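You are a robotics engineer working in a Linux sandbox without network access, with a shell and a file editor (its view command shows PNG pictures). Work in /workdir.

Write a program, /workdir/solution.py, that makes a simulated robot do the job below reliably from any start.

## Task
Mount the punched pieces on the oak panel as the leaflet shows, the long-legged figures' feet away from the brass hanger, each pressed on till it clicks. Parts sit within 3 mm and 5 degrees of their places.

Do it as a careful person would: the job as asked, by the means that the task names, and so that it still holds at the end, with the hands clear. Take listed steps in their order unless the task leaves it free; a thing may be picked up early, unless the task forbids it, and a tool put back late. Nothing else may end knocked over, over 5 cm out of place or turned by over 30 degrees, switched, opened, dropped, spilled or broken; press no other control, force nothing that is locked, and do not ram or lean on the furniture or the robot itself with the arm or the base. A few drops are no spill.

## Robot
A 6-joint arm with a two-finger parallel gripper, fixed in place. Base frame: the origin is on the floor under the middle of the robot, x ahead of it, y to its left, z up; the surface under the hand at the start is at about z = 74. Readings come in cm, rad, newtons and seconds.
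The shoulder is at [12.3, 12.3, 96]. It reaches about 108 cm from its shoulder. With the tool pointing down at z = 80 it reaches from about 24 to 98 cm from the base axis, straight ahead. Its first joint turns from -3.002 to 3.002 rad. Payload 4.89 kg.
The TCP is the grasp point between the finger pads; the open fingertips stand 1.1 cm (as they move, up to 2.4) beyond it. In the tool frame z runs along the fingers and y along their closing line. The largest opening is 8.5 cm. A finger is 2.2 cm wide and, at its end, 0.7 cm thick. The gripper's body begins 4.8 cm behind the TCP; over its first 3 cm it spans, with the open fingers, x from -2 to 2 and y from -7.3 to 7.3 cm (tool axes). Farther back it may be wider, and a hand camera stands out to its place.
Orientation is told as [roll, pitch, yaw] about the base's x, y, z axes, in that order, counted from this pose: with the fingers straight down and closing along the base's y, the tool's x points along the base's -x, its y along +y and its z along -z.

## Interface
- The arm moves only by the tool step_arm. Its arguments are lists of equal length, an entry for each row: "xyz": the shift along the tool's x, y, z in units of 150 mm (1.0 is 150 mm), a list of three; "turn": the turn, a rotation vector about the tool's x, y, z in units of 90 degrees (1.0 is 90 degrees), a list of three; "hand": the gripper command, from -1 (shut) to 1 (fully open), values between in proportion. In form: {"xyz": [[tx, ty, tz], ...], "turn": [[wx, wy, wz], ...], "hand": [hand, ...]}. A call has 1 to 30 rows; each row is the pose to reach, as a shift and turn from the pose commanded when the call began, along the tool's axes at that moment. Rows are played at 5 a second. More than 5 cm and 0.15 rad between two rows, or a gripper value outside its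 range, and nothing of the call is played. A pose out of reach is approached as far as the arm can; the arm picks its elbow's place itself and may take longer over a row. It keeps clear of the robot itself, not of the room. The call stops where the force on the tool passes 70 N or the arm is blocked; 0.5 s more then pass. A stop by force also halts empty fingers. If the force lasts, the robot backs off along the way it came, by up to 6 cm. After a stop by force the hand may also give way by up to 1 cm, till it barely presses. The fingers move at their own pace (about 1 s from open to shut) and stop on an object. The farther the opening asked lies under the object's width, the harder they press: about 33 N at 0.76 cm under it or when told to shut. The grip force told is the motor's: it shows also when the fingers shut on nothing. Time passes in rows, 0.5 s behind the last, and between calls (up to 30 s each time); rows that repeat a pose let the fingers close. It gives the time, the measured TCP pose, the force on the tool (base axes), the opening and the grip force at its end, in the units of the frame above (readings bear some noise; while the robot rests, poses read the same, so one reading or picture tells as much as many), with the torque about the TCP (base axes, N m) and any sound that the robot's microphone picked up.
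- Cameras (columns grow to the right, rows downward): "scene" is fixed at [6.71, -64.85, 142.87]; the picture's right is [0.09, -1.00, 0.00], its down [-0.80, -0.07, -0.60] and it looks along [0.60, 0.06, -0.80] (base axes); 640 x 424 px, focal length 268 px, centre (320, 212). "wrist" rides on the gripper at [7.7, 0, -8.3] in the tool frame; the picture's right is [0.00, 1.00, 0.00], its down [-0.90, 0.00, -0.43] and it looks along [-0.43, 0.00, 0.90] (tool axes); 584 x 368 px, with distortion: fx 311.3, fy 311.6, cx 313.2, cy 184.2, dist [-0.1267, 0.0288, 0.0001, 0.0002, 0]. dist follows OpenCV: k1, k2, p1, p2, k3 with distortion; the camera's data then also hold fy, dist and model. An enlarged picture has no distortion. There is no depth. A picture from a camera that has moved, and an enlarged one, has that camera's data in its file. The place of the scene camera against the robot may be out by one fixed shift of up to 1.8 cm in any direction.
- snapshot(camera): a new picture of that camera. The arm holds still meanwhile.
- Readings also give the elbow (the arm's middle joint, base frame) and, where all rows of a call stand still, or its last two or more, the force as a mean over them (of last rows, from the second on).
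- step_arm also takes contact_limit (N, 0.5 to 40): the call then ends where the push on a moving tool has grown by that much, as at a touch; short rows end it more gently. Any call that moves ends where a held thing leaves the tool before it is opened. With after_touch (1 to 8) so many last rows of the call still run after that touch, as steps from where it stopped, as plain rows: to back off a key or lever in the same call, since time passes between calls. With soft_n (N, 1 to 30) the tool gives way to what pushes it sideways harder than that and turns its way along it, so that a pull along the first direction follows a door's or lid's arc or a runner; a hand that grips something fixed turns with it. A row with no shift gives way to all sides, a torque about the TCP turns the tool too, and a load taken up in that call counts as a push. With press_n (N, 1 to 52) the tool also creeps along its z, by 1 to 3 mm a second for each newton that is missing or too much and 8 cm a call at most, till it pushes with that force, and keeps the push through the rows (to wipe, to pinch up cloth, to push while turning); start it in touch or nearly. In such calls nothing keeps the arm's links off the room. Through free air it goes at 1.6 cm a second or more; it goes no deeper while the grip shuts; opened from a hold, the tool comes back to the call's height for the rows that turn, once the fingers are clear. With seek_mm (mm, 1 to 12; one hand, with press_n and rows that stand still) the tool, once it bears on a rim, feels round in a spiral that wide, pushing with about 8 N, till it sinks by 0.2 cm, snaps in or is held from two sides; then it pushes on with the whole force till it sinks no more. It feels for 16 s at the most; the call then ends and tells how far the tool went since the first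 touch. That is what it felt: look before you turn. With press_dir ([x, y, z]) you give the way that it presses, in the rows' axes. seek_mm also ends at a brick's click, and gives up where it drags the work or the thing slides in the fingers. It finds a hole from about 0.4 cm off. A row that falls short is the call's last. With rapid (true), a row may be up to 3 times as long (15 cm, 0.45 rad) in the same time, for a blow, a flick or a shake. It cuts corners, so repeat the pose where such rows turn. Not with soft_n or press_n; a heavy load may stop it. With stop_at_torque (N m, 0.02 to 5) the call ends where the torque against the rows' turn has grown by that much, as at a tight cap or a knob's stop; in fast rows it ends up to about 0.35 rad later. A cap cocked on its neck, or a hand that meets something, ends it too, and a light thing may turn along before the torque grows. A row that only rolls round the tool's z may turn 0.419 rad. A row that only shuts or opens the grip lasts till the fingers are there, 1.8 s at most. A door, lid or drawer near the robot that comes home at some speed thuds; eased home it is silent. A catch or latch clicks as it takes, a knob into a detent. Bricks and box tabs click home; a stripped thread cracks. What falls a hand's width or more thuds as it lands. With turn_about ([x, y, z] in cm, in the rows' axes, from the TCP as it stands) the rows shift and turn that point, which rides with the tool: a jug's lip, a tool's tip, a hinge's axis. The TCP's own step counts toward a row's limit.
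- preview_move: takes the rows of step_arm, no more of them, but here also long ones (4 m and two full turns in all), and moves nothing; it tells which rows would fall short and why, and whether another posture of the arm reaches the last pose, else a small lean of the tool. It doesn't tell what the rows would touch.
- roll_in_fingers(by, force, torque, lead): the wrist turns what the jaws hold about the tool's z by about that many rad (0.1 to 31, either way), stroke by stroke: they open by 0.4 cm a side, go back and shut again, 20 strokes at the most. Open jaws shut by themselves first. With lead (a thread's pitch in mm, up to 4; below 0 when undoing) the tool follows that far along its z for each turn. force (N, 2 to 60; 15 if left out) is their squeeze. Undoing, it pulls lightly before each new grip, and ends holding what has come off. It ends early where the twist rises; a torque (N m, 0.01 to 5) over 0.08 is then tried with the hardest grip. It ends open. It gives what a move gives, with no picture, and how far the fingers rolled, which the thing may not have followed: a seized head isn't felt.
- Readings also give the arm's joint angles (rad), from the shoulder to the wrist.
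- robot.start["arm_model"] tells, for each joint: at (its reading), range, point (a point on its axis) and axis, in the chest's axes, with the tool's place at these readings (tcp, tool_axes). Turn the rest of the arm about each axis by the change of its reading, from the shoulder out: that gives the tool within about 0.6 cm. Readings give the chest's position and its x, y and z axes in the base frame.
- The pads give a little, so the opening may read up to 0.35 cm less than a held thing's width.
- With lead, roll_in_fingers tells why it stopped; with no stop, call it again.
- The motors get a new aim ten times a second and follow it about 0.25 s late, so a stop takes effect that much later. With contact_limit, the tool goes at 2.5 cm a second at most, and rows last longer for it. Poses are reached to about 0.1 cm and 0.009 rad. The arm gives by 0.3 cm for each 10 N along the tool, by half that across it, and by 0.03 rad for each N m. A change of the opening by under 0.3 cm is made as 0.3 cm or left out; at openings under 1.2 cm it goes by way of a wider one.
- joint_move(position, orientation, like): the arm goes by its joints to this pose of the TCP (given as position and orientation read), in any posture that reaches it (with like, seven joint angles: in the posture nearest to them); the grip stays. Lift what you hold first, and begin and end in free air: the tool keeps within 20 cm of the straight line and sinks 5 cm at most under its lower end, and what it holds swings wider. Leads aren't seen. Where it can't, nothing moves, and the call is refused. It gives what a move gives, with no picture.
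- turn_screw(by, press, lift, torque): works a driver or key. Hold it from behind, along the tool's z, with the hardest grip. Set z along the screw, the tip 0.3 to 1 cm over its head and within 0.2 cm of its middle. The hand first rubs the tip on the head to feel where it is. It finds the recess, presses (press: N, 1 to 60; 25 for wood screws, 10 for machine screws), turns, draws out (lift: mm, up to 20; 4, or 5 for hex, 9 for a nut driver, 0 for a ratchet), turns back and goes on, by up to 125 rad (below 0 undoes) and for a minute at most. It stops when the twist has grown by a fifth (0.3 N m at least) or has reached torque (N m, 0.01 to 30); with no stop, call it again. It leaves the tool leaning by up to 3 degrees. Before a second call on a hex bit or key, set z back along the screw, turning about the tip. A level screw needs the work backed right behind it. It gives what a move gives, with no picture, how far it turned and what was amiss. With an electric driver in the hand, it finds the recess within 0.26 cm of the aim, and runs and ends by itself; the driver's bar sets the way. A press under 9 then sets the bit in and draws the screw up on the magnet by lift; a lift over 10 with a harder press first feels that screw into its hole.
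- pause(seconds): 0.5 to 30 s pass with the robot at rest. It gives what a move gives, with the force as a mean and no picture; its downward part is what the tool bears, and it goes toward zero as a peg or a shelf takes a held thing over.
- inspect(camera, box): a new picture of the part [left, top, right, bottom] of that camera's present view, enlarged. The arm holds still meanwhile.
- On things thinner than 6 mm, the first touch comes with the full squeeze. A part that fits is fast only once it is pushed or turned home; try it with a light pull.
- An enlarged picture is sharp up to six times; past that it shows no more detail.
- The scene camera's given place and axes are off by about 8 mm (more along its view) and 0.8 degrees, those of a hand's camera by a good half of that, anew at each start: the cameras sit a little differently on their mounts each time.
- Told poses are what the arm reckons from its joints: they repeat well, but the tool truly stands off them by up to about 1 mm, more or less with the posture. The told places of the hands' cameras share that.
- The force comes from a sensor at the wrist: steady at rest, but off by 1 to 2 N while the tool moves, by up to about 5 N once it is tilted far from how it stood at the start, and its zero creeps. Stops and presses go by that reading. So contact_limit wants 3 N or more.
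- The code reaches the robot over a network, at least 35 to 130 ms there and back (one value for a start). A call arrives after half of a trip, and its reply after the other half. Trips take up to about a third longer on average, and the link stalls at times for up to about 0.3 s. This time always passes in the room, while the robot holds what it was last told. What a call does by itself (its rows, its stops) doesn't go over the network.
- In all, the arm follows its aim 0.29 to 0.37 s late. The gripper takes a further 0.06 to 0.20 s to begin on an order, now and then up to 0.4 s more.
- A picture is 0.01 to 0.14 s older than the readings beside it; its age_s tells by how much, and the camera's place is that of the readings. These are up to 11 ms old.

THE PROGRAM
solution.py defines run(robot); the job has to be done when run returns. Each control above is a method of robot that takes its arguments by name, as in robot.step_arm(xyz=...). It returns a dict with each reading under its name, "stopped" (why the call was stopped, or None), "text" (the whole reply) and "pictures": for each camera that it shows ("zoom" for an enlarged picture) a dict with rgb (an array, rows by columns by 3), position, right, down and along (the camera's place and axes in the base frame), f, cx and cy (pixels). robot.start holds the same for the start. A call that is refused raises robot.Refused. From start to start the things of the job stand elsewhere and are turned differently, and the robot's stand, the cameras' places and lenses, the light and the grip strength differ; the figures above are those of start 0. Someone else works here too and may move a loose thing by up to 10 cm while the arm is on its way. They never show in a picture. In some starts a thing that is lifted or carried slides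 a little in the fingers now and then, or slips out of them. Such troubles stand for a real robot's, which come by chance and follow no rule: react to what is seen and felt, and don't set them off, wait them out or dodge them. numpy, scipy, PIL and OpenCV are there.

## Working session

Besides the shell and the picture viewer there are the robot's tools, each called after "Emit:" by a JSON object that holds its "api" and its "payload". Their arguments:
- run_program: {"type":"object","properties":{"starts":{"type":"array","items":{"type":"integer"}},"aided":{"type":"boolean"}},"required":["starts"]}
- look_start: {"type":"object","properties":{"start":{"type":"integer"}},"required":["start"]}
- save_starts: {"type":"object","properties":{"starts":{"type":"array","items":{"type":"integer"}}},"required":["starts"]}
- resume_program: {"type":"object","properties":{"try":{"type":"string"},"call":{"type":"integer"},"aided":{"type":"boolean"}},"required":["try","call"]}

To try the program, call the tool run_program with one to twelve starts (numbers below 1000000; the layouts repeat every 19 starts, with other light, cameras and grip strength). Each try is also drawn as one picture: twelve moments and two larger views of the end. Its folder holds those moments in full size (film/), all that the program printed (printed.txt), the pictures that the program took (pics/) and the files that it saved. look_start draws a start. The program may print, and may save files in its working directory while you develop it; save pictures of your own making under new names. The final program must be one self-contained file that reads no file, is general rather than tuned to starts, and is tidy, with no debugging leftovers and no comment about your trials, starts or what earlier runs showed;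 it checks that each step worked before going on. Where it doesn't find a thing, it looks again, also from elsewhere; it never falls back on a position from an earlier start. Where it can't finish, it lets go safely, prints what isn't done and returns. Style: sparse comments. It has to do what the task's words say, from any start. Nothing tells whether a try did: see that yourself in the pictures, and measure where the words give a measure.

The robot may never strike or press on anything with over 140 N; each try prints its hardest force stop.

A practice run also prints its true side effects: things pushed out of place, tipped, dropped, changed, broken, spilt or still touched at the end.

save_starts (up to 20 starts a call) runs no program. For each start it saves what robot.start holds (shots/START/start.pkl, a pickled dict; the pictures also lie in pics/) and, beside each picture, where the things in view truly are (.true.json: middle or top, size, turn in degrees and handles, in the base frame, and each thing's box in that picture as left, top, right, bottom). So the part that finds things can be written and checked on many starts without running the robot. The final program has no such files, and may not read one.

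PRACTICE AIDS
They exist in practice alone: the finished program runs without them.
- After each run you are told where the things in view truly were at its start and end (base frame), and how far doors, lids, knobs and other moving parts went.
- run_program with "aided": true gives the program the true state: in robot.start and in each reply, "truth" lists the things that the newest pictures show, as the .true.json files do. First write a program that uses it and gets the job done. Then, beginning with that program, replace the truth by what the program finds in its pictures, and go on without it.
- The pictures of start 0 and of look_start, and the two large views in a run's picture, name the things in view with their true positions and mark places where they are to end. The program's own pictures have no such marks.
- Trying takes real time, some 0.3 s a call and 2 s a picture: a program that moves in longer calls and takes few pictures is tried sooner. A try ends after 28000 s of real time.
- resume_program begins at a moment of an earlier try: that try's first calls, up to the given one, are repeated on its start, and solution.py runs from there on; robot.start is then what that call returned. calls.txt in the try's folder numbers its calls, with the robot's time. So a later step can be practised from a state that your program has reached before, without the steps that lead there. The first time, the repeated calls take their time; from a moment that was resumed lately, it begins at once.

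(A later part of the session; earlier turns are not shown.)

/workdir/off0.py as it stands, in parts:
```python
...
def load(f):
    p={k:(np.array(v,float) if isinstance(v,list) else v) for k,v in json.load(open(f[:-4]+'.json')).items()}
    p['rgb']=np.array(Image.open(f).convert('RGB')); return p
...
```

```bash
cd /workdir && cat src/dev.py build.sh pk.py ed.py mont.py; ls runs runs/007_start12
```

```text
import time as _time, pickle as _pickle
class _Log:
    def __init__(s, r): s.r=r; s.start=r.start; s.Refused=r.Refused; s.n=0; s.pics=[]; s.last=r.start
    def __getattr__(s, name):
        def call(**kw):
            d=getattr(s.r,name)(**kw); s.n+=1
            if 'position' in d:
                s.last=d
                opts={k:v for k,v in kw.items() if k not in('xyz','turn','hand')}
                known=('clock','position','orientation','wrist_force','mean force','torque','finger_','joint','elbow','chest')
                extra=[l.replace('the force on the tool changed by as much as was asked; the commanded pose now lies on the row\'s line, as far along as the tool got','touch') for l in d['text'].split('\n') if not l.startswith(known)]
                print(f"  #{s.n} t{d['clock']} n{len(kw.get('xyz',[]))} {opts or ''} p{d['position']} o{d['orientation']} F{d.get('mean force',d['wrist_force'])} T{d['torque']} g{d['finger_gap']}/{d['finger_force']}",*extra)
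            else:
                print(f'  #{s.n} {name} pic{len(s.pics)}'); s.pics.append((s.n,list(d['pictures'].values())[0],s.last['position'],s.last['orientation'],s.last['finger_gap'],d.get('truth')))
            return d
        return call
np.set_printoptions(precision=2,suppress=True,linewidth=200)
def fmt(T): return None if T is None else f"{T[:3,3]} yaw{np.degrees(yaw_of(T)):.1f} rp{np.degrees(turn_of(level((0,0,0),-yaw_of(T))@T))[:2]}"
_run=run
def run(robot):
    r=_Log(robot); t=_time.time()
    import io,contextlib
    buf=io.StringIO()
    try:
        with contextlib.redirect_stdout(buf): _run(r)
    finally:
        txt=buf.getvalue(); open('log.txt','w').write(txt)
        print(*[l for l in txt.split('\n') if l.startswith(('Stopped','Not mounted','All twelve'))],'tries',txt.count('====='),'snaps',txt.count('heard: snap'),'lay',txt.count('\nlay'))
        print('real',round(_time.time()-t),'cpu',round(_time.process_time()),'pics',len(r.pics))
        _pickle.dump([(n,{k:v for k,v in p.items() if k!='rgb'},*rest) for n,p,*rest in r.pics],open('pics.pkl','wb'))
cd /workdir
if [ "$1" = final ]; then cat src/a_model.py src/b_vision.py src/c_arm.py src/d_job.py | grep -v '#D$' > solution.py
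else cat src/a_model.py src/b_vision.py src/c_arm.py src/d_job.py $1 src/dev.py > solution.py; fi
python3 -c "import runpy;runpy.run_path('solution.py')"
import sys,glob,subprocess
d=glob.glob(f'runs/{int(sys.argv[1]):03d}_*')[0]
fs=[f for f in sorted(glob.glob(d+'/pics/*.png')) if '/000_' not in f]
idx=[int(a) for a in sys.argv[2:]]
subprocess.run(['python3','mont.py','pics/v.png',str(min(3,len(idx)) if len(idx)!=4 else 2),'1']+[fs[i] for i in idx])
def sub(f,*pairs):
    s=open(f).read()
    for a,b in zip(pairs[::2],pairs[1::2]):
        assert s.count(a)==1,(s.count(a),a)
        s=s.replace(a,b)
    open(f,'w').write(s)
import sys
from PIL import Image, ImageDraw
out,cols,scale=sys.argv[1],int(sys.argv[2]),float(sys.argv[3]); fs=sys.argv[4:]
rot=False
if fs[0]=='-r': rot=True; fs=fs[1:]
ims=[Image.open(f).convert('RGB') for f in fs]
if rot: ims=[i.rotate(180) for i in ims]
ims=[i.resize((int(i.width*scale),int(i.height*scale)),Image.LANCZOS) for i in ims]
w=max(i.width for i in ims);h=max(i.height for i in ims)
W=Image.new('RGB',(w*cols,h*((len(ims)+cols-1)//cols)))
for k,i in enumerate(ims):
    ImageDraw.Draw(i).text((2,2),fs[k][-28:],fill=(255,255,0))
    W.paste(i,(w*(k%cols),h*(k//cols)))
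W.save(out)
runs:
002_start6
003_start1
004_start1
005_start1
006_start1
007_start12
007_start5
007_start8

runs/007_start12:
calls.txt
film
film.png
log.txt
pics
pics.pkl
printed.txt
solution.py
```

```bash
cd /workdir && grep -v '^  #' runs/007_start12/log.txt | cut -c1-200 | head -90
```

```text
locate [ 62.25 -22.25  76.2 ] yaw41.3 rp[0. 0.] [ 62.1  -22.44  76.55] yaw40.5 rp[0. 0.] 41.0 0.7441016333938294
calibrate [ 61.64 -22.58  76.19] yaw40.3 rp[-0.04 -0.01] [-0.36 -0.21  0.37] yaw0.2 rp[ 0.18 -0.03] 31.0
mat [ 64.75 -24.25  74.6 ] yaw-45.0 rp[0. 0.] [ 64.5 -25.   74.6] yaw-45.0 rp[0. 0.]
loose red ladder strip [ 45.01 -37.02  76.15] yaw74.7 rp[-0.48  0.5 ] 0.98
loose red ladder strip [ 67.6  -41.04  76.33] yaw71.9 rp[0.79 0.36] 0.7
loose horned figure block [81.54 -3.76 78.07] yaw-42.8 rp[ 0.26 -0.15] 1.0
loose diamond border [ 27.79 -39.56  76.32] yaw54.3 rp[ 4.31 -0.07] 1.0
loose yellow ladder strip [ 53.45 -63.12  76.03] yaw143.8 rp[-0.97 -6.1 ] 0.98
loose horned figure block [ 52.56 -51.78  78.03] yaw135.1 rp[0.07 0.28] 1.0
loose long-legged figure block [ 30.83 -55.51  77.72] yaw-61.1 rp[-0.06 -0.26] 1.0
loose diamond border [76.55  5.49 76.33] yaw45.1 rp[ 1.35 -0.01] 1.0
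loose red ladder strip [74.9  11.21 76.37] yaw56.1 rp[-0.81  0.03] 0.98
loose long-legged figure block [ 93.91 -15.61  77.79] yaw72.4 rp[-0.24 -0.41] 0.99
loose yellow ladder strip [94.73  3.75 76.31] yaw61.1 rp[ 1.53 -0.77] 0.99
===== diamond border 0
plan 0.28 0.0 0.0 0 0 1.8 0.9 0.0
see [76.58  5.51 76.38] yaw45.2 rp[0.1  0.03] 0.997 1.0
see [76.56  5.49 76.39] yaw45.1 rp[0.13 0.01] 0.994 1.0
again diamond border [ 27.79 -39.56  76.32] yaw54.3 rp[ 4.31 -0.07] 1.0
again diamond border [76.1   4.08 76.37] yaw49.0 rp[-1.52  0.05] 1.0
===== diamond border 0
plan 0.3 0.0 0.0 0 0 1.8 0.9 0.0
see [76.11  4.1  76.37] yaw49.0 rp[0.02 0.03] 0.997 1.0
see [76.1   4.12 76.38] yaw49.0 rp[-0.04  0.01] 0.995 1.0
again diamond border [ 27.79 -39.56  76.32] yaw54.3 rp[ 4.31 -0.07] 1.0
again diamond border [73.75 -5.5  79.39] yaw6.3 rp[ 3.24 -4.07] 0.99
===== diamond border 0
plan 0.27 0.0 0.0 0 3.141592653589793 1.8 0.9 0.0
see [ 27.82 -39.57  76.34] yaw54.3 rp[ 0.25 -0.07] 0.993 1.0
see [ 27.81 -39.58  76.41] yaw54.3 rp[-0.03 -0.06] 0.994 1.0
held [ 1.97  0.06 -1.43] yaw-179.9 rp[-0.52 -0.06] was [ 1.81  0.02 -1.45] yaw-180.0 rp[0.03 0.23] 0.94 0.76
panel [ 0.01 -0.   -0.02] yaw-0.0 rp[0. 0.] 10.0
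near [-0.01  0.02  0.99] yaw-0.1 rp[ 0.06 -0.21]
touch [-0.    0.    0.24] yaw-0.2 rp[ 0.01 -0.1 ]
seated [-0.    0.01  0.04] yaw-0.1 rp[ 0.07 -0.11] 0.997 1
===== diamond border 1
plan 0.13 0.0 0.0 0 0 1.8 0.9 0.0
see [74.3  -6.68 79.43] yaw10.3 rp[-2.05 -3.7 ] 0.467 1.0
again diamond border [74.45 -7.28 79.31] yaw18.8 rp[ 0.24 -4.68] 1.0
===== diamond border 1
plan 0.2 0.0 0.0 0 0 1.8 0.9 0.0
see [74.45 -7.27 79.35] yaw18.8 rp[ 2.3  -4.53] 0.997 1.0
see [74.44 -7.25 79.37] yaw18.8 rp[ 2.43 -4.63] 0.994 1.0
held [ 1.9   0.07 -1.49] yaw0.3 rp[-0.11 -0.31] was [ 1.78  0.01 -1.49] yaw-0.0 rp[ 0.02 -0.27] 0.946 0.76
panel [-0.   -0.06  0.  ] yaw0.1 rp[-0.  0.] 13.0
near [ 0.   -0.02  0.98] yaw-0.1 rp[-0.23  0.13]
touch [ 0.01 -0.01  0.16] yaw-0.1 rp[-0.   -0.05]
seated [ 0.02 -0.02  0.03] yaw-0.1 rp[0.17 0.06] 0.998 1
===== red ladder strip 2
plan 0.3 0.0 0.0 0 0 0 0.9 0.0
see [74.95 11.21 76.39] yaw56.2 rp[ 0.44 -0.18] 0.988 1.0
see [74.95 11.21 76.4 ] yaw56.4 rp[ 0.23 -0.15] 0.962 1.0
held [ 0.2  -0.14 -1.57] yaw0.1 rp[ 0.07 -0.78] was [ 0.05  0.07 -1.46] yaw-0.2 rp[0.12 0.03] 0.674 0.99
lay [71.57  1.87 76.39] yaw45.0 rp[0. 0.]
held [ 0.15 -0.18 -1.47] yaw0.2 rp[ 0.42 -0.22] was [ 0.05  0.07 -1.46] yaw-0.2 rp[0.12 0.03] 0.721 0.99
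===== red ladder strip 2
plan 0.29 0.0 0.0 0 0 0 0.9 0.0
see [71.54  1.81 76.4 ] yaw45.2 rp[ 0.19 -0.12] 0.988 1.0
see [71.51  1.8  76.44] yaw45.2 rp[0.07 0.15] 0.972 1.0
held [ 0.07 -0.13 -1.65] yaw0.1 rp[ 0.19 -0.99] was [-0.04 -0.13 -1.48] yaw-0.2 rp[-0.1   0.03] 0.667 1.0
lay [71.57  1.87 76.39] yaw45.0 rp[0. 0.]
held [ 0.01 -0.13 -1.57] yaw0.2 rp[ 0.18 -0.37] was [-0.04 -0.13 -1.48] yaw-0.2 rp[-0.1   0.03] 0.72 0.99
===== red ladder strip 2
plan 0.29 0.0 0.0 0 0 0 0.9 0.0
see [71.61  1.8  76.39] yaw44.7 rp[-0.11 -0.01] 0.989 1.0
see [71.59  1.8  76.43] yaw44.7 rp[-0.09  0.1 ] 0.972 1.0
held [ 0.15 -0.14 -1.58] yaw0.5 rp[ 1.09 -0.72] was [ 0.02  0.   -1.44] yaw0.2 rp[0.08 0.38] 0.671 1.0
lay [71.57  1.87 76.39] yaw45.0 rp[0. 0.]
held [ 0.09 -0.14 -1.5 ] yaw0.5 rp[ 0.71 -0.25] was [ 0.02  0.   -1.44] yaw0.2 rp[0.08 0.38] 0.7 0.99
===== red ladder strip 2
plan 0.29 0.0 0.0 0 0 0 0.9 0.0
see [71.68  1.77 76.4 ] yaw45.4 rp[-0.17 -0.  ] 0.989 1.0
see [71.68  1.74 76.43] yaw45.4 rp[-0.08  0.11] 0.966 1.0
held [ 0.14 -0.12 -1.71] yaw0.2 rp[ 0.48 -1.33] was [-0.01 -0.01 -1.55] yaw0.2 rp[ 0.09 -0.29] 0.653 1.0
lay [71.57  1.87 76.39] yaw45.0 rp[0. 0.]
held [ 0.06 -0.14 -1.59] yaw0.3 rp[ 0.55 -0.76] was [-0.01 -0.01 -1.55] yaw0.2 rp[ 0.09 -0.29] 0.722 1.0
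===== red ladder strip 2
plan 0.29 0.0 0.0 0 0 0 0.9 0.0
see [71.57  1.76 76.4 ] yaw44.9 rp[-0.13  0.06] 0.989 1.0
see [71.57  1.75 76.43] yaw44.9 rp[-0.21  0.2 ] 0.969 1.0
held [ 0.12 -0.13 -1.76] yaw0.2 rp[ 0.55 -1.01] was [-0.02 -0.02 -1.4 ] yaw0.1 rp[-0.03  0.32] 0.653 1.0
lay [71.57  1.87 76.39] yaw45.0 rp[0. 0.]
held [ 0.06 -0.14 -1.68] yaw0.3 rp[ 0.48 -0.38] was [-0.02 -0.02 -1.4 ] yaw0.1 rp[-0.03  0.32] 0.698 1.0
===== red ladder strip 2
plan 0.29 0.0 0.0 0 0 0 0.9 0.0
see [71.66  1.75 76.42] yaw44.9 rp[-0.21  0.12] 0.988 1.0
see [71.67  1.73 76.44] yaw44.9 rp[0.06 0.04] 0.975 1.0
held [ 0.13 -0.14 -1.59] yaw0.1 rp[ 0.23 -1.19] was [-0.01 -0.03 -1.43] yaw-0.4 rp[0.06 0.04] 0.672 0.99
lay [71.57  1.87 76.39] yaw45.0 rp[0. 0.]
held [ 0.02 -0.16 -1.52] yaw0.2 rp[ 0.14 -0.45] was [-0.01 -0.03 -1.43] yaw-0.4 rp[0.06 0.04] 0.727 0.99
```

```bash
cd /workdir && grep -v '^  #' runs/007_start8/log.txt | cut -c1-200 | sed -n 30,120p
```

```text
panel [-0.03 -0.14  0.01] yaw0.1 rp[0. 0.] 11.0
near [-0.05 -0.06  0.98] yaw0.3 rp[ 0.15 -0.02]
touch [-0.04 -0.03  0.26] yaw0.3 rp[ 0.15 -0.14]
seated [-0.03 -0.03  0.06] yaw-0.0 rp[-0.05 -0.24] 0.991 1
===== red ladder strip 2
plan 0.32 0.0 0.0 0 0 0 0.9 0.0
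see [67.01 -9.52 76.63] yaw40.0 rp[0.03 0.04] 0.984 1.0
see [66.98 -9.55 76.67] yaw40.0 rp[0.07 0.34] 0.962 1.0
held [-0.13  0.05 -1.45] yaw0.8 rp[-0.26 -0.18] was [-0.   -0.05 -1.4 ] yaw-0.4 rp[-0.05 -0.  ] 0.753 1.0
panel [0.07 0.12 0.01] yaw-0.0 rp[-0.  0.] 14.0
near [-0.02  0.03  0.95] yaw-0.1 rp[0.44 0.21]
touch [-0.01  0.04  0.12] yaw-0.1 rp[-0.08  0.33]
seated [0.01 0.01 0.  ] yaw-0.4 rp[-0.06 -0.07] 0.988 1
===== red ladder strip 3
plan 0.44 0.0 0.0 0 3.141592653589793 0 0.9 0.0
see [ 47.07 -50.45  76.62] yaw33.9 rp[0.02 0.26] 0.986 1.0
see [ 47.08 -50.45  76.67] yaw33.7 rp[0.  0.1] 0.969 1.0
held [-0.13  0.05 -1.56] yaw-179.7 rp[ 0.42 -0.5 ] was [ 0.04 -0.03 -1.51] yaw-180.0 rp[-0.17  0.1 ] 0.686 1.0
lay [ 51.02 -42.65  76.62] yaw135.0 rp[0. 0.]
held [-0.08  0.04 -1.59] yaw-179.7 rp[-0.4   0.62] was [ 0.04 -0.03 -1.51] yaw-180.0 rp[-0.17  0.1 ] 0.615 1.0
===== red ladder strip 3
plan 0.06 0.0 0.0 0 3.141592653589793 0 0.9 0.0
see [ 50.98 -42.53  76.57] yaw135.6 rp[-0.46  0.41] 0.986 1.0
see [ 51.02 -42.55  76.56] yaw135.7 rp[-0.35  0.42] 0.896 1.0
held [-0.08  0.02 -1.41] yaw-179.6 rp[0.17 0.23] was [-0.05 -0.02 -1.44] yaw179.6 rp[-0.01  0.02] 0.627 1.0
lay [ 49.61 -41.24  76.62] yaw135.0 rp[0. 0.]
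held [-0.04  0.01 -1.41] yaw-179.7 rp[1.14 0.31] was [-0.05 -0.02 -1.44] yaw179.6 rp[-0.01  0.02] 0.616 1.0
===== red ladder strip 3
plan 0.06 0.0 0.0 0 3.141592653589793 0 0.9 0.0
see [ 49.61 -41.18  76.59] yaw135.8 rp[-0.13  0.33] 0.987 1.0
see [ 49.6  -41.21  76.55] yaw135.9 rp[0.  0.4] 0.903 1.0
held [-0.08  0.06 -1.37] yaw-179.8 rp[ 0.19 -0.05] was [-0.03  0.01 -1.47] yaw-179.9 rp[-0.29  0.17] 0.661 1.0
lay [ 49.61 -41.24  76.62] yaw135.0 rp[0. 0.]
held [-0.13  0.02 -1.4 ] yaw-180.0 rp[ 1.03 -0.22] was [-0.03  0.01 -1.47] yaw-179.9 rp[-0.29  0.17] 0.613 1.0
===== red ladder strip 3
plan 0.06 0.0 0.0 0 3.141592653589793 0 0.9 0.0
see [ 49.53 -41.23  76.57] yaw135.1 rp[-0.26  0.45] 0.987 1.0
see [ 49.59 -41.26  76.54] yaw135.3 rp[-0.48  0.47] 0.901 1.0
held [-0.11  0.03 -1.34] yaw-180.0 rp[-0.08 -0.54] was [-0.    0.08 -1.42] yaw180.0 rp[-0.19  0.18] 0.653 1.0
lay [ 49.61 -41.24  76.62] yaw135.0 rp[0. 0.]
held [-0.04  0.03 -1.39] yaw179.9 rp[0.12 0.36] was [-0.    0.08 -1.42] yaw180.0 rp[-0.19  0.18] 0.61 1.0
===== red ladder strip 3
plan 0.06 0.0 0.0 0 3.141592653589793 0 0.9 0.0
see [ 49.5  -41.23  76.59] yaw135.6 rp[0.03 0.38] 0.987 1.0
see [ 49.51 -41.21  76.59] yaw135.6 rp[-0.41  0.21] 0.902 1.0
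held [-0.    0.04 -1.45] yaw-179.3 rp[ 0.05 -0.39] was [-0.   -0.01 -1.5 ] yaw-179.7 rp[-0.13 -0.19] 0.641 1.0
lay [ 49.61 -41.24  76.62] yaw135.0 rp[0. 0.]
held [ 0.04  0.06 -1.5 ] yaw-179.3 rp[0.4  0.08] was [-0.   -0.01 -1.5 ] yaw-179.7 rp[-0.13 -0.19] 0.604 1.0
===== red ladder strip 3
plan 0.06 0.0 0.0 0 3.141592653589793 0 0.9 0.0
see [ 49.62 -41.22  76.6 ] yaw135.3 rp[-0.14  0.24] 0.987 1.0
see [ 49.67 -41.23  76.55] yaw135.4 rp[-0.51  0.48] 0.898 1.0
held [-0.01  0.03 -1.46] yaw-179.8 rp[ 0.44 -0.4 ] was [-0.    0.05 -1.5 ] yaw179.7 rp[ 0.07 -0.03] 0.637 1.0
lay [ 49.61 -41.24  76.62] yaw135.0 rp[0. 0.]
held [ 0.01  0.05 -1.49] yaw-179.7 rp[0.98 0.  ] was [-0.    0.05 -1.5 ] yaw179.7 rp[ 0.07 -0.03] 0.613 1.0
===== red ladder strip 3
plan 0.06 0.0 0.0 0 3.141592653589793 0 0.9 0.0
see [ 49.61 -41.24  76.57] yaw135.7 rp[-0.41  0.29] 0.986 1.0
see [ 49.64 -41.25  76.55] yaw135.8 rp[-0.07  0.57] 0.9 1.0
again red ladder strip [ 58.6  -53.28  76.13] yaw135.5 rp[-0.78  1.07] 0.96
again red ladder strip [102.73 -18.97  76.45] yaw78.1 rp[ 5.12 -0.78] 0.9
===== red ladder strip 3
plan 0.06 0.0 0.0 0 3.141592653589793 0 0.9 0.0
see [ 58.34 -52.97  76.58] yaw135.2 rp[-0.17  0.37] 0.985 1.0
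see [ 58.36 -53.    76.58] yaw135.2 rp[-0.31  0.21] 0.909 1.0
held [ 0.    0.04 -1.48] yaw-179.7 rp[ 0.5 -0.2] was [ 0.02  0.01 -1.48] yaw-179.8 rp[-0.08 -0.08] 0.679 1.0
lay [ 56.68 -48.31  76.62] yaw135.0 rp[0. 0.]
held [-0.01  0.05 -1.47] yaw-179.8 rp[ 0.22 -0.37] was [ 0.02  0.01 -1.48] yaw-179.8 rp[-0.08 -0.08] 0.648 1.0
===== red ladder strip 3
plan 0.05 0.0 0.0 0 3.141592653589793 0 0.9 0.0
see [ 56.69 -48.3   76.61] yaw135.0 rp[-0.24  0.09] 0.984 1.0
see [ 56.71 -48.31  76.6 ] yaw135.1 rp[-0.47  0.17] 0.902 1.0
held [ 0.04  0.04 -1.46] yaw-179.7 rp[ 2.44 -0.21] was [ 0.02 -0.07 -1.46] yaw-179.8 rp[0.44 0.05] 0.678 1.0
lay [ 56.68 -48.31  76.62] yaw135.0 rp[0. 0.]
held [ 0.    0.03 -1.47] yaw-179.9 rp[ 1.81 -0.17] was [ 0.02 -0.07 -1.46] yaw-179.8 rp[0.44 0.05] 0.649 1.0
===== red ladder strip 3
plan 0.05 0.0 0.0 0 3.141592653589793 0 0.9 0.0
see [ 56.73 -48.22  76.6 ] yaw135.2 rp[-0.43  0.22] 0.982 1.0
see [ 56.74 -48.2   76.6 ] yaw135.5 rp[-0.24  0.1 ] 0.901 1.0
again red ladder strip [102.73 -18.97  76.45] yaw78.1 rp[ 5.12 -0.78] 0.9
===== red ladder strip 3
plan 7.93 0.0 0.375 0.0 3.141592653589793 0 0.59 0.0
see [102.54 -19.19  76.5 ] yaw77.3 rp[0.11 0.68] 0.982 1.0
see [102.53 -19.15  76.59] yaw77.3 rp[-0.05  0.36] 0.981 1.0
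again red ladder strip [102.96 -19.21  76.63] yaw77.6 rp[2.2  0.31] 0.97
===== red ladder strip 3
plan 7.93 0.0 0.375 0.0 3.141592653589793 0 0.59 0.0
see [102.96 -19.27  76.56] yaw77.6 rp[0.31 0.59] 0.981 1.0
see [102.95 -19.26  76.58] yaw77.7 rp[-0.04  0.33] 0.983 1.0
again red ladder strip [103.29 -19.27  76.6 ] yaw78.1 rp[2.1  0.59] 0.97
Stopped: a red ladder strip did not go on in several tries.
```

```bash
cd /workdir && cat > pk.py <<'E'
import sys,glob,subprocess
a=sys.argv[1]
run,_,st=a.partition('_')
d=glob.glob(f'runs/{int(run):03d}_start{st or "*"}')[0]
fs=[f for f in sorted(glob.glob(d+'/pics/*.png')) if '/000_' not in f]
idx=[int(a) for a in sys.argv[2:]]
subprocess.run(['python3','mont.py','pics/v.png',str(min(3,len(idx)) if len(idx)!=4 else 2),'1']+[fs[i] for i in idx])
E
sed -n '/===== diamond border 0/,/===== diamond border 1/p' runs/007_start12/log.txt | cut -c1-260 | head -60
```

```text
===== diamond border 0
plan 0.28 0.0 0.0 0 0 1.8 0.9 0.0
  #17 t45.3 n10  p[75.44, 4.09, 84.87] o[0.024, -0.009, 0.787] F[0.09, 0.09, -0.29] T[0.01, 0.01, 0.01] g2.92/0.1
  #18 snapshot pic8
see [76.58  5.51 76.38] yaw45.2 rp[0.1  0.03] 0.997 1.0
  #19 t47.0 n4  p[75.27, 4.19, 80.96] o[0.007, 0.005, 0.787] F[0.16, 0.23, 0.06] T[-0.03, 0.01, 0.02] g2.92/0.1
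  #20 snapshot pic9
see [76.56  5.49 76.39] yaw45.1 rp[0.13 0.01] 0.994 1.0
  #21 t49.4 n8 {'contact_limit': 5} p[75.4, 4.19, 77.94] o[0.002, -0.002, 0.787] F[0.1, 0.6, 0.2] T[-0.09, 0.02, -0.01] g2.92/0.0
  #22 t51.2 n3  p[75.39, 4.2, 77.94] o[-0.004, 0.002, 0.787] F[0.15, 0.58, 0.29] T[-0.1, 0.05, 0.01] g2.15/28.2
  #23 t52.8 n18  p[74.1, 0.75, 83.66] o[0.0, -0.002, 0.476] F[0.4, 0.4, 0.3] T[-0.06, 0.09, 0.0] g1.11/0.0 stopped in row 5: the held thing left the tool; the commanded pose is now the measured one
  #24 t55.3 n9  p[73.91, 0.81, 95.12] o[-0.002, 0.251, -0.183] F[-0.7, 0.86, 0.34] T[-0.08, -0.06, 0.03] g8.51/0.0
  #25 snapshot pic10
again diamond border [ 27.79 -39.56  76.32] yaw54.3 rp[ 4.31 -0.07] 1.0
again diamond border [76.1   4.08 76.37] yaw49.0 rp[-1.52  0.05] 1.0
===== diamond border 0
plan 0.3 0.0 0.0 0 0 1.8 0.9 0.0
  #26 t58.8 n11  p[74.77, 2.88, 84.88] o[-0.026, 0.0, 0.852] F[0.56, -0.06, 0.18] T[0.02, 0.03, 0.01] g2.96/0.1
  #27 snapshot pic11
see [76.11  4.1  76.37] yaw49.0 rp[0.02 0.03] 0.997 1.0
  #28 t60.4 n4  p[74.89, 2.72, 81.0] o[-0.003, -0.002, 0.852] F[0.33, 0.38, 0.12] T[-0.05, 0.05, 0.01] g2.96/0.1
  #29 snapshot pic12
see [76.1   4.12 76.38] yaw49.0 rp[-0.04  0.01] 0.995 1.0
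  #30 t62.9 n8 {'contact_limit': 5} p[74.93, 2.73, 77.8] o[0.004, 0.005, 0.852] F[0.2, 0.2, 0.1] T[-0.05, 0.04, 0.01] g2.96/0.1
  #31 t64.8 n3  p[74.93, 2.73, 77.8] o[0.004, 0.006, 0.86] F[0.19, 0.3, 0.26] T[-0.04, 0.04, 0.02] g2.15/26.0
  #32 t67.7 n18  p[70.97, -8.0, 83.61] o[0.005, -0.003, -0.236] F[-0.2, 0.3, -0.1] T[-0.05, -0.02, 0.01] g1.15/0.0 stopped in row 11: the held thing left the tool; the commanded pose is now the measured one
  #33 t69.6 n6  p[70.77, -7.95, 95.1] o[0.004, 0.253, -0.326] F[-0.48, 1.03, 0.49] T[-0.1, -0.02, 0.02] g8.51/0.0
  #34 snapshot pic13
again diamond border [ 27.79 -39.56  76.32] yaw54.3 rp[ 4.31 -0.07] 1.0
again diamond border [73.75 -5.5  79.39] yaw6.3 rp[ 3.24 -4.07] 0.99
===== diamond border 0
plan 0.27 0.0 0.0 0 3.141592653589793 1.8 0.9 0.0
  #35 t74.5 n18  p[29.3, -38.39, 84.8] o[-0.068, -0.002, -2.194] F[-0.21, 0.07, -0.12] T[-0.04, 0.09, 0.0] g2.92/0.0
  #36 snapshot pic14
see [ 27.82 -39.57  76.34] yaw54.3 rp[ 0.25 -0.07] 0.993 1.0
  #37 t76.1 n4  p[28.93, -38.13, 81.05] o[-0.009, 0.003, -2.194] F[0.46, 0.44, 0.2] T[-0.09, 0.06, 0.0] g2.92/0.0
  #38 snapshot pic15
see [ 27.81 -39.58  76.41] yaw54.3 rp[-0.03 -0.06] 0.994 1.0
  #39 t78.6 n8 {'contact_limit': 5} p[28.85, -38.11, 77.85] o[0.0, 0.003, -2.194] F[-0.1, 0.5, 0.3] T[-0.08, -0.01, 0.02] g2.92/0.0
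  #40 t80.4 n3  p[28.85, -38.1, 77.87] o[0.001, 0.005, -2.194] F[0.17, 0.19, 0.28] T[-0.1, 0.08, 0.01] g2.15/27.7
  #41 t84.1 n15  p[52.23, -28.19, 83.57] o[-0.005, -0.002, -0.866] F[0.52, 0.19, -0.36] T[-0.03, 0.01, 0.0] g2.15/28.1
  #42 snapshot pic16
held [ 1.97  0.06 -1.43] yaw-179.9 rp[-0.52 -0.06] was [ 1.81  0.02 -1.45] yaw-180.0 rp[0.03 0.23] 0.94 0.76
panel [ 0.01 -0.   -0.02] yaw-0.0 rp[0. 0.] 10.0
  #43 t85.7 n2  p[52.12, -28.12, 83.26] o[-0.005, -0.002, -0.866] F[0.1, -0.2, -0.4] T[0.03, 0.03, 0.01] g2.15/28.5
  #44 t88.0 n8 {'contact_limit': 4} p[52.1, -28.11, 80.39] o[-0.01, 0.002, -0.871] F[0.3, 0.0, 0.1] T[-0.01, 0.05, 0.03] g2.15/27.6
near [-0.01  0.02  0.99] yaw-0.1 rp[ 0.06 -0.21]
  #45 t90.5 n10 {'contact_limit': 4} p[52.11, -28.09, 79.63] o[-0.009, 0.0, -0.872] F[0.6, 0.1, 1.2] T[-0.02, 0.01, 0.01] g2.15/28.4 stopped in row 10: touch
touch [-0.    0.    0.24] yaw-0.2 rp[ 0.01 -0.1 ]
  #46 t92.9 n8 {'press_n': 22, 'press_dir': [1.2202603925968328e-16, 0.008999878500492072, 0.9999595002733743]} p[52.12, -28.12, 79.42] o[-0.01, -0.002, -0.871] F[-2.42, 2.41, 18.06] T[0.05, 0.09, -0.01] g2.15/28.0 heard: snap
  #47 t93.8 n1  p[52.13, -28.12, 79.42] o[-0.01, 0.0, -0.871] F[-0.4, -1.4, 7.6] T[-0.03, 0.01, 0.0] g2.15/27.9
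  #48 t95.6 n2  p[52.13, -28.12, 79.42] o[-0.01, 0.0, -0.871] F[0.08, -0.04, 0.32] T[-0.02, 0.05, 0.01] g2.96/0.1
  #49 t97.3 n5  p[52.12, -28.02, 86.14] o[-0.01, 0.0, -0.871] F[-0.01, 0.27, 0.25] T[0.04, 0.06, 0.0] g2.96/0.1
  #50 snapshot pic17
seated [-0.    0.01  0.04] yaw-0.1 rp[ 0.07 -0.11] 0.997 1
===== diamond border 1
```

```bash
cd /workdir && grep -n 'left the tool' runs/007_*/log.txt | cut -c1-200; grep -n -B1 '^held' runs/007_start8/log.txt | grep snapshot | head -8;  grep -n -B1 '^held' runs/007_start12/log.txt | grep snapshot | head -5; tail -32 runs/007_start8/log.txt | cut -c1-240
```

```text
runs/007_start12/log.txt:41:  #23 t52.8 n18  p[74.1, 0.75, 83.66] o[0.0, -0.002, 0.476] F[0.4, 0.4, 0.3] T[-0.06, 0.09, 0.0] g1.11/0.0 stopped in row 5: the held thing left the tool; the commanded pos
runs/007_start12/log.txt:56:  #32 t67.7 n18  p[70.97, -8.0, 83.61] o[0.005, -0.003, -0.236] F[-0.2, 0.3, -0.1] T[-0.05, -0.02, 0.01] g1.15/0.0 stopped in row 11: the held thing left the tool; the comm
runs/007_start8/log.txt:246:  #158 t257.6 n7  p[54.3, -36.23, 83.88] o[-0.005, 0.0, -0.779] F[0.0, 0.2, 0.2] T[-0.03, -0.01, 0.0] g1.51/0.0 stopped in row 5: the held thing left the tool; the commande
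runs/007_start8/log.txt:303:  #195 t309.1 n7  p[60.36, -44.09, 83.96] o[-0.002, 0.003, -0.787] F[-0.3, -0.7, 0.7] T[0.1, -0.05, -0.01] g1.51/0.1 stopped in row 5: the held thing left the tool; the com
43-  #24 snapshot pic10
70-  #42 snapshot pic14
96-  #59 snapshot pic18
121-  #75 snapshot pic22
125-  #77 snapshot pic23
142-  #89 snapshot pic26
146-  #91 snapshot pic27
163-  #103 snapshot pic30
72-  #42 snapshot pic16
105-  #62 snapshot pic22
129-  #77 snapshot pic26
133-  #79 snapshot pic27
150-  #91 snapshot pic30
plan 7.93 0.0 0.375 0.0 3.141592653589793 0 0.59 0.0
  #198 t315.4 n16  p[100.12, -18.59, 84.91] o[0.29, 0.014, -1.779] F[0.91, -0.45, 1.78] T[0.09, 0.11, 0.03] g3.88/0.1
  #199 snapshot pic58
see [102.54 -19.19  76.5 ] yaw77.3 rp[0.11 0.68] 0.982 1.0
  #200 t316.9 n4  p[100.52, -18.67, 81.11] o[0.369, -0.012, -1.796] F[0.38, -0.85, 1.84] T[0.09, 0.13, 0.04] g3.88/0.0
  #201 snapshot pic59
see [102.53 -19.15  76.59] yaw77.3 rp[-0.05  0.36] 0.981 1.0
  #202 t319.2 n8 {'contact_limit': 5} p[101.79, -18.99, 78.18] o[0.374, -0.007, -1.796] F[0.9, -0.6, 1.9] T[0.11, 0.21, 0.03] g3.88/0.1
  #203 t320.9 n3  p[101.77, -19.0, 78.35] o[0.375, -0.007, -1.785] F[-0.65, -0.54, 3.94] T[0.14, 0.05, 0.06] g1.51/1.3
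  #204 t322.4 n2  p[101.74, -18.99, 78.21] o[0.375, -0.007, -1.794] F[0.15, -0.61, 2.88] T[0.07, 0.19, 0.03] g3.32/0.1
  #205 t324.0 n5  p[100.98, -18.82, 85.08] o[0.375, -0.007, -1.794] F[0.05, -0.5, 1.6] T[0.08, 0.05, 0.03] g3.32/0.0
  #206 t327.7 n15  p[95.72, -16.55, 93.71] o[0.003, -0.154, -0.324] F[0.02, -0.3, 0.81] T[0.07, 0.05, 0.01] g8.52/0.1
  #207 snapshot pic60
again red ladder strip [102.96 -19.21  76.63] yaw77.6 rp[2.2  0.31] 0.97
===== red ladder strip 3
plan 7.93 0.0 0.375 0.0 3.141592653589793 0 0.59 0.0
  #208 t331.8 n14  p[99.91, -18.57, 84.92] o[0.333, -0.005, -1.789] F[0.36, -0.68, 1.9] T[0.09, 0.07, 0.04] g3.88/0.1
  #209 snapshot pic61
see [102.96 -19.27  76.56] yaw77.6 rp[0.31 0.59] 0.981 1.0
  #210 t333.4 n4  p[101.03, -18.79, 81.19] o[0.374, -0.016, -1.789] F[0.61, -0.67, 1.65] T[0.1, 0.14, 0.03] g3.88/0.1
  #211 snapshot pic62
see [102.95 -19.26  76.58] yaw77.7 rp[-0.04  0.33] 0.983 1.0
  #212 t335.7 n8 {'contact_limit': 5} p[102.11, -19.06, 78.17] o[0.374, -0.004, -1.789] F[0.2, -0.3, 2.3] T[0.06, 0.14, 0.02] g3.88/0.1
  #213 t337.4 n3  p[102.11, -19.03, 78.32] o[0.377, -0.003, -1.789] F[-0.06, -0.1, 3.58] T[0.07, 0.12, 0.03] g1.51/0.1
  #214 t338.8 n2  p[102.11, -19.02, 78.21] o[0.377, -0.003, -1.789] F[0.2, -0.46, 2.36] T[0.14, 0.14, 0.06] g3.32/0.1
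  #215 t340.5 n5  p[101.44, -18.91, 85.04] o[0.377, -0.003, -1.789] F[0.13, -0.63, 1.89] T[0.08, 0.12, 0.03] g3.32/0.0
  #216 t344.1 n15  p[95.92, -16.81, 93.79] o[0.0, -0.148, -0.326] F[0.02, -0.07, 0.79] T[0.0, 0.05, -0.01] g8.52/0.1
  #217 snapshot pic63
again red ladder strip [103.29 -19.27  76.6 ] yaw78.1 rp[2.1  0.59] 0.97
Stopped: a red ladder strip did not go on in several tries.
  #218 t345.8 n3  p[95.91, -16.84, 94.84] o[0.002, -0.148, -0.326] F[0.05, -0.56, 0.87] T[0.12, -0.01, 0.02] g8.52/0.1
Not mounted: 3 x red ladder strip, 2 x yellow ladder strip, 2 x horned figure block, 2 x long-legged figure block.
```

```bash
cd /workdir && python3 pk.py 7_8 21 22 23 26 58 59 && cp pics/v.png pics/v1.png && python3 pk.py 7_12 25 26 27 30
```

```text
(no output)
```

View /workdir/pics/v1.png

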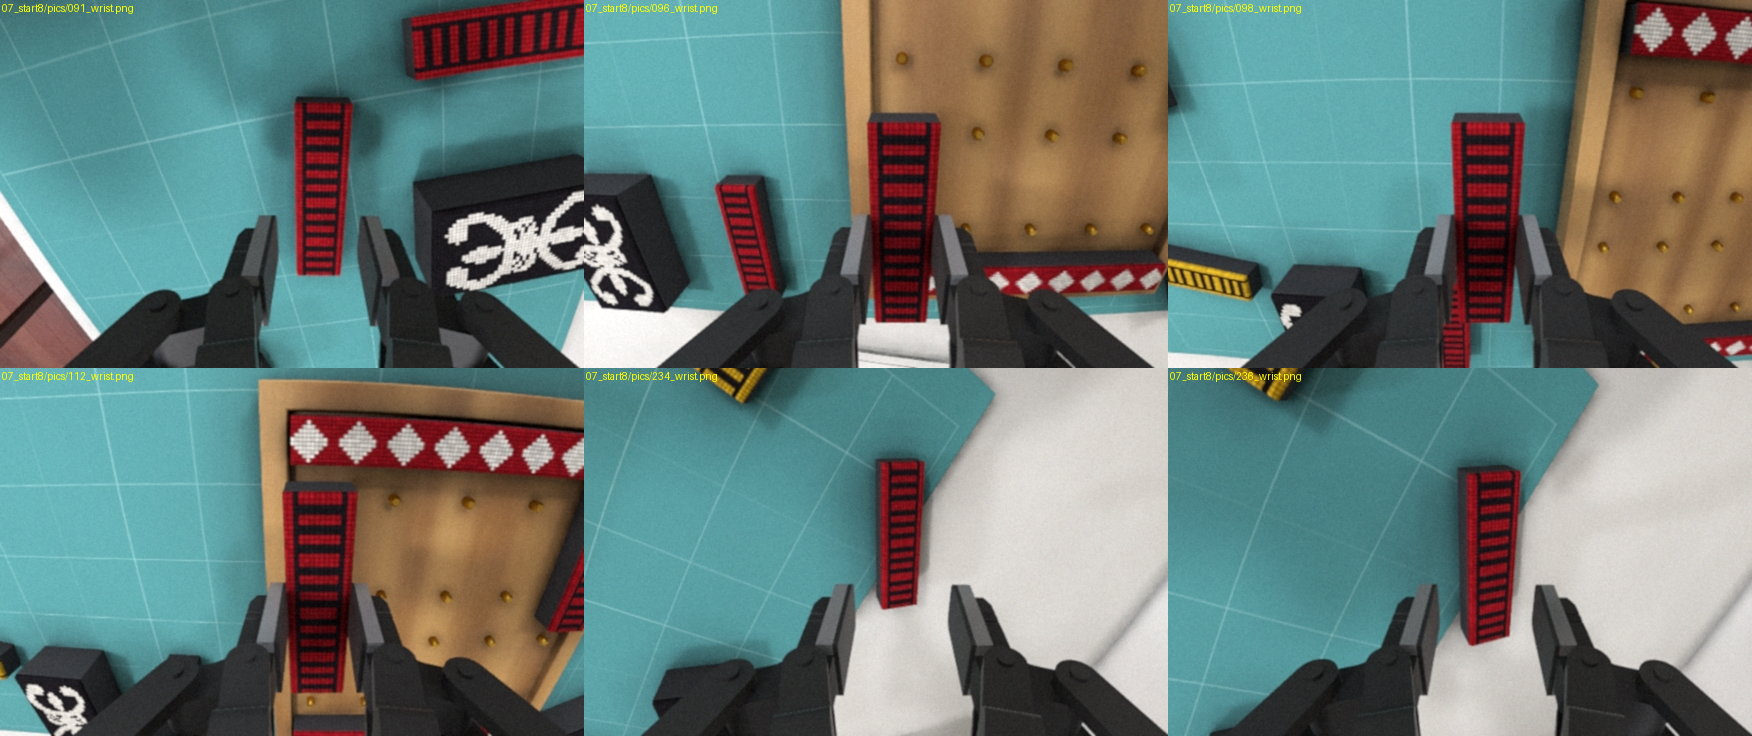

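View /workdir/pics/v.png

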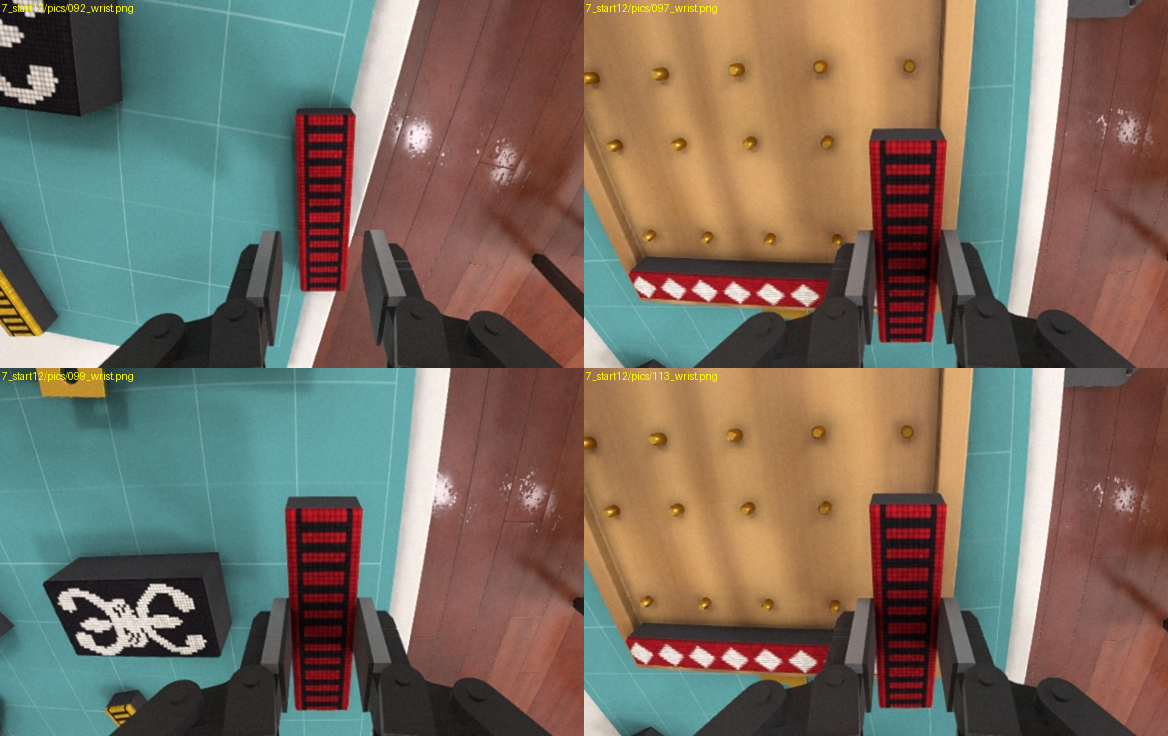

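```bash
cd /workdir && cat dump.py t1.py; python3 -c "
import json;d=json.load(open('shots/12/pics/000_scene.true.json'))
print(json.dumps(d)[:1800])"
```

```text
import pickle,json,numpy as np
for s in range(19):
    d=pickle.load(open(f'shots/{s}/start.pkl','rb'))
    if s==0:
        for k,v in d.items():
            if k!='pictures': print(k,v)
        for k,v in d['pictures'].items(): print(k,{a:b for a,b in v.items() if a!='rgb'})
    print('=====',s,d['position'],d['orientation'],d['pictures']['scene']['position'],d['pictures']['scene']['along'],d['pictures']['scene']['f'], {a:b for a,b in d['pictures']['wrist'].items() if a in('f','cx','cy','dist','position')})
    t=json.load(open(f'shots/{s}/pics/000_scene.true.json'))
    for x in t['things']:
        print('  ',x['name'],x['centre'],x['size'],x['yaw'],x['tilt'],x['foot_top_z'])
import pickle,json,time,sys
exec(open('src/a_model.py').read()+open('src/b_vision.py').read())
def tool(d): return pose(d['position'],Rotation.from_euler('xyz',d['orientation']).as_rotvec())@DOWN
for s in range(19):
    d=pickle.load(open(f'shots/{s}/start.pkl','rb'))
    T=json.load(open(f'shots/{s}/pics/000_scene.true.json'))['things']
    sv=View(d['pictures']['scene']); t0=time.time()
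    mat=find_mat([sv]); pan=find_panel(sv,mat[:2,3],25,MAT_TOP)
    tp=level(T[0]['centre'],np.radians(T[0]['yaw']+90))@shift(-1.15)
    tm=[t for t in T if 'teal' in t['name']]
    print(s,'mat',np.round(mat[:2,3]-tm[0]['centre'][:2],1) if tm else '',round(np.degrees(yaw_of(mat)),1),'panel',None if pan is None else (np.round(pan[:2,3]-tp[:2,3],1),round(np.degrees(wrap(2*(yaw_of(pan)-yaw_of(tp)))/2))),end=' ')
    v=View(d['pictures']['wrist'])
    for b in hand_boxes(8.5): v.cover(apply(tool(d),b))
    t0=time.time(); o=[]
    for k in KINDS:
        f=find_pieces(v,k,v.camera[:2,3]+[15,0],28,MAT_TOP); used=set()
        for t in T:
            if t['name']!=k.name: continue
            P=level([*t['centre'][:2],t['centre'][2]+k.height/2],np.radians(t['yaw']+(0 if k.length>10 else 90)))
            sh=v.sample(apply(P,k.face(.2)))[1].mean()
            m=[i for i,(F,q) in enumerate(f) if apart(F,P)<2.5]; used|=set(m)
            dist=np.linalg.norm(P[:3,3]-v.camera[:3,3])
            if m: F,q=f[m[0]]; o.append(f"{k.name[:3]} e{apart(F,P):.1f} z{F[2,3]-P[2,3]:.1f} q{q:.2f}"+(f" t{np.degrees(tilt_of(F)):.0f}/{t['tilt']}" if t['tilt'] or tilt_of(F)>.06 else '')+(' FLIP' if k.directed and abs(wrap(yaw_of(F)-yaw_of(P)))>1 else ''))
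            elif sh>.6: o.append(f"{k.name[:3]} MISS sh{sh:.1f} d{dist:.0f}")
        o+=[f'FALSE {k.name[:3]} {f[i][1]:.2f} {np.round(f[i][0][:3,3])}' for i in range(len(f)) if i not in used]
    print(round(time.time()-t0,1),'s\n    ',' | '.join(o))
{"time_s": 0.0, "things": [{"name": "oak panel", "centre": [62.4, -21.8, 75.7], "size": [21.8, 29.1, 2.3], "yaw": -50.0, "tilt": 0, "foot_top_z": [74.6, 76.9], "box": [211, 160, 307, 249]}, {"name": "diamond border", "centre": [76.4, 5.6, 75.5], "size": [18.8, 2.2, 1.8], "yaw": -135.0, "tilt": 0, "foot_top_z": [74.6, 76.4], "box": [190, 141, 211, 175]}, {"name": "diamond border", "centre": [27.7, -39.5, 75.5], "size": [18.8, 2.2, 1.8], "yaw": -126.0, "tilt": 0, "foot_top_z": [74.6, 76.4], "box": [245, 294, 306, 378]}, {"name": "red ladder strip", "centre": [74.8, 11.3, 75.5], "size": [2.5, 9.5, 1.8], "yaw": 146.0, "tilt": 0, "foot_top_z": [74.6, 76.4], "box": [174, 149, 193, 167]}, {"name": "red ladder strip", "centre": [107.6, -8.3, 75.5], "size": [2.5, 9.5, 1.8], "yaw": 103.0, "tilt": 9, "foot_top_z": [74.0, 76.9], "box": [261, 110, 270, 124]}, {"name": "red ladder strip", "centre": [67.4, -41.0, 75.5], "size": [2.5, 9.5, 1.8], "yaw": 162.0, "tilt": 0, "foot_top_z": [74.6, 76.4], "box": [304, 185, 334, 204]}, {"name": "red ladder strip", "centre": [45.0, -36.8, 75.5], "size": [2.5, 9.5, 1.8], "yaw": 164.0, "tilt": 0, "foot_top_z": [74.6, 76.4], "box": [267, 243, 304, 269]}, {"name": "yellow ladder strip", "centre": [94.5, 3.9, 75.5], "size": [2.5, 9.5, 1.8], "yaw": -29.0, "tilt": 0, "foot_top_z": [74.6, 76.4], "box": [217, 123, 237, 137]}, {"name": "yellow ladder strip", "centre": [53.0, -62.8, 75.5], "size": [2.5, 9.5, 1.8], "yaw": -126.0, "tilt": 7, "foot_top_z": [74.0, 76.9], "box": [372, 232, 403, 261]}, {"name": "horned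 figure block", "centre": [81.4, -3.6, 76.3], "size": [5.4, 9.5, 3.4], "yaw": -133.0, "tilt": 0, "foot_top_z": [74.6, 78.0], "box": [212, 138, 245, 162]}, {"name": "horned figure block", "centre": [52.4, -51.7, 76.3], "size": [5.4, 9.5, 3.4], "yaw"
```

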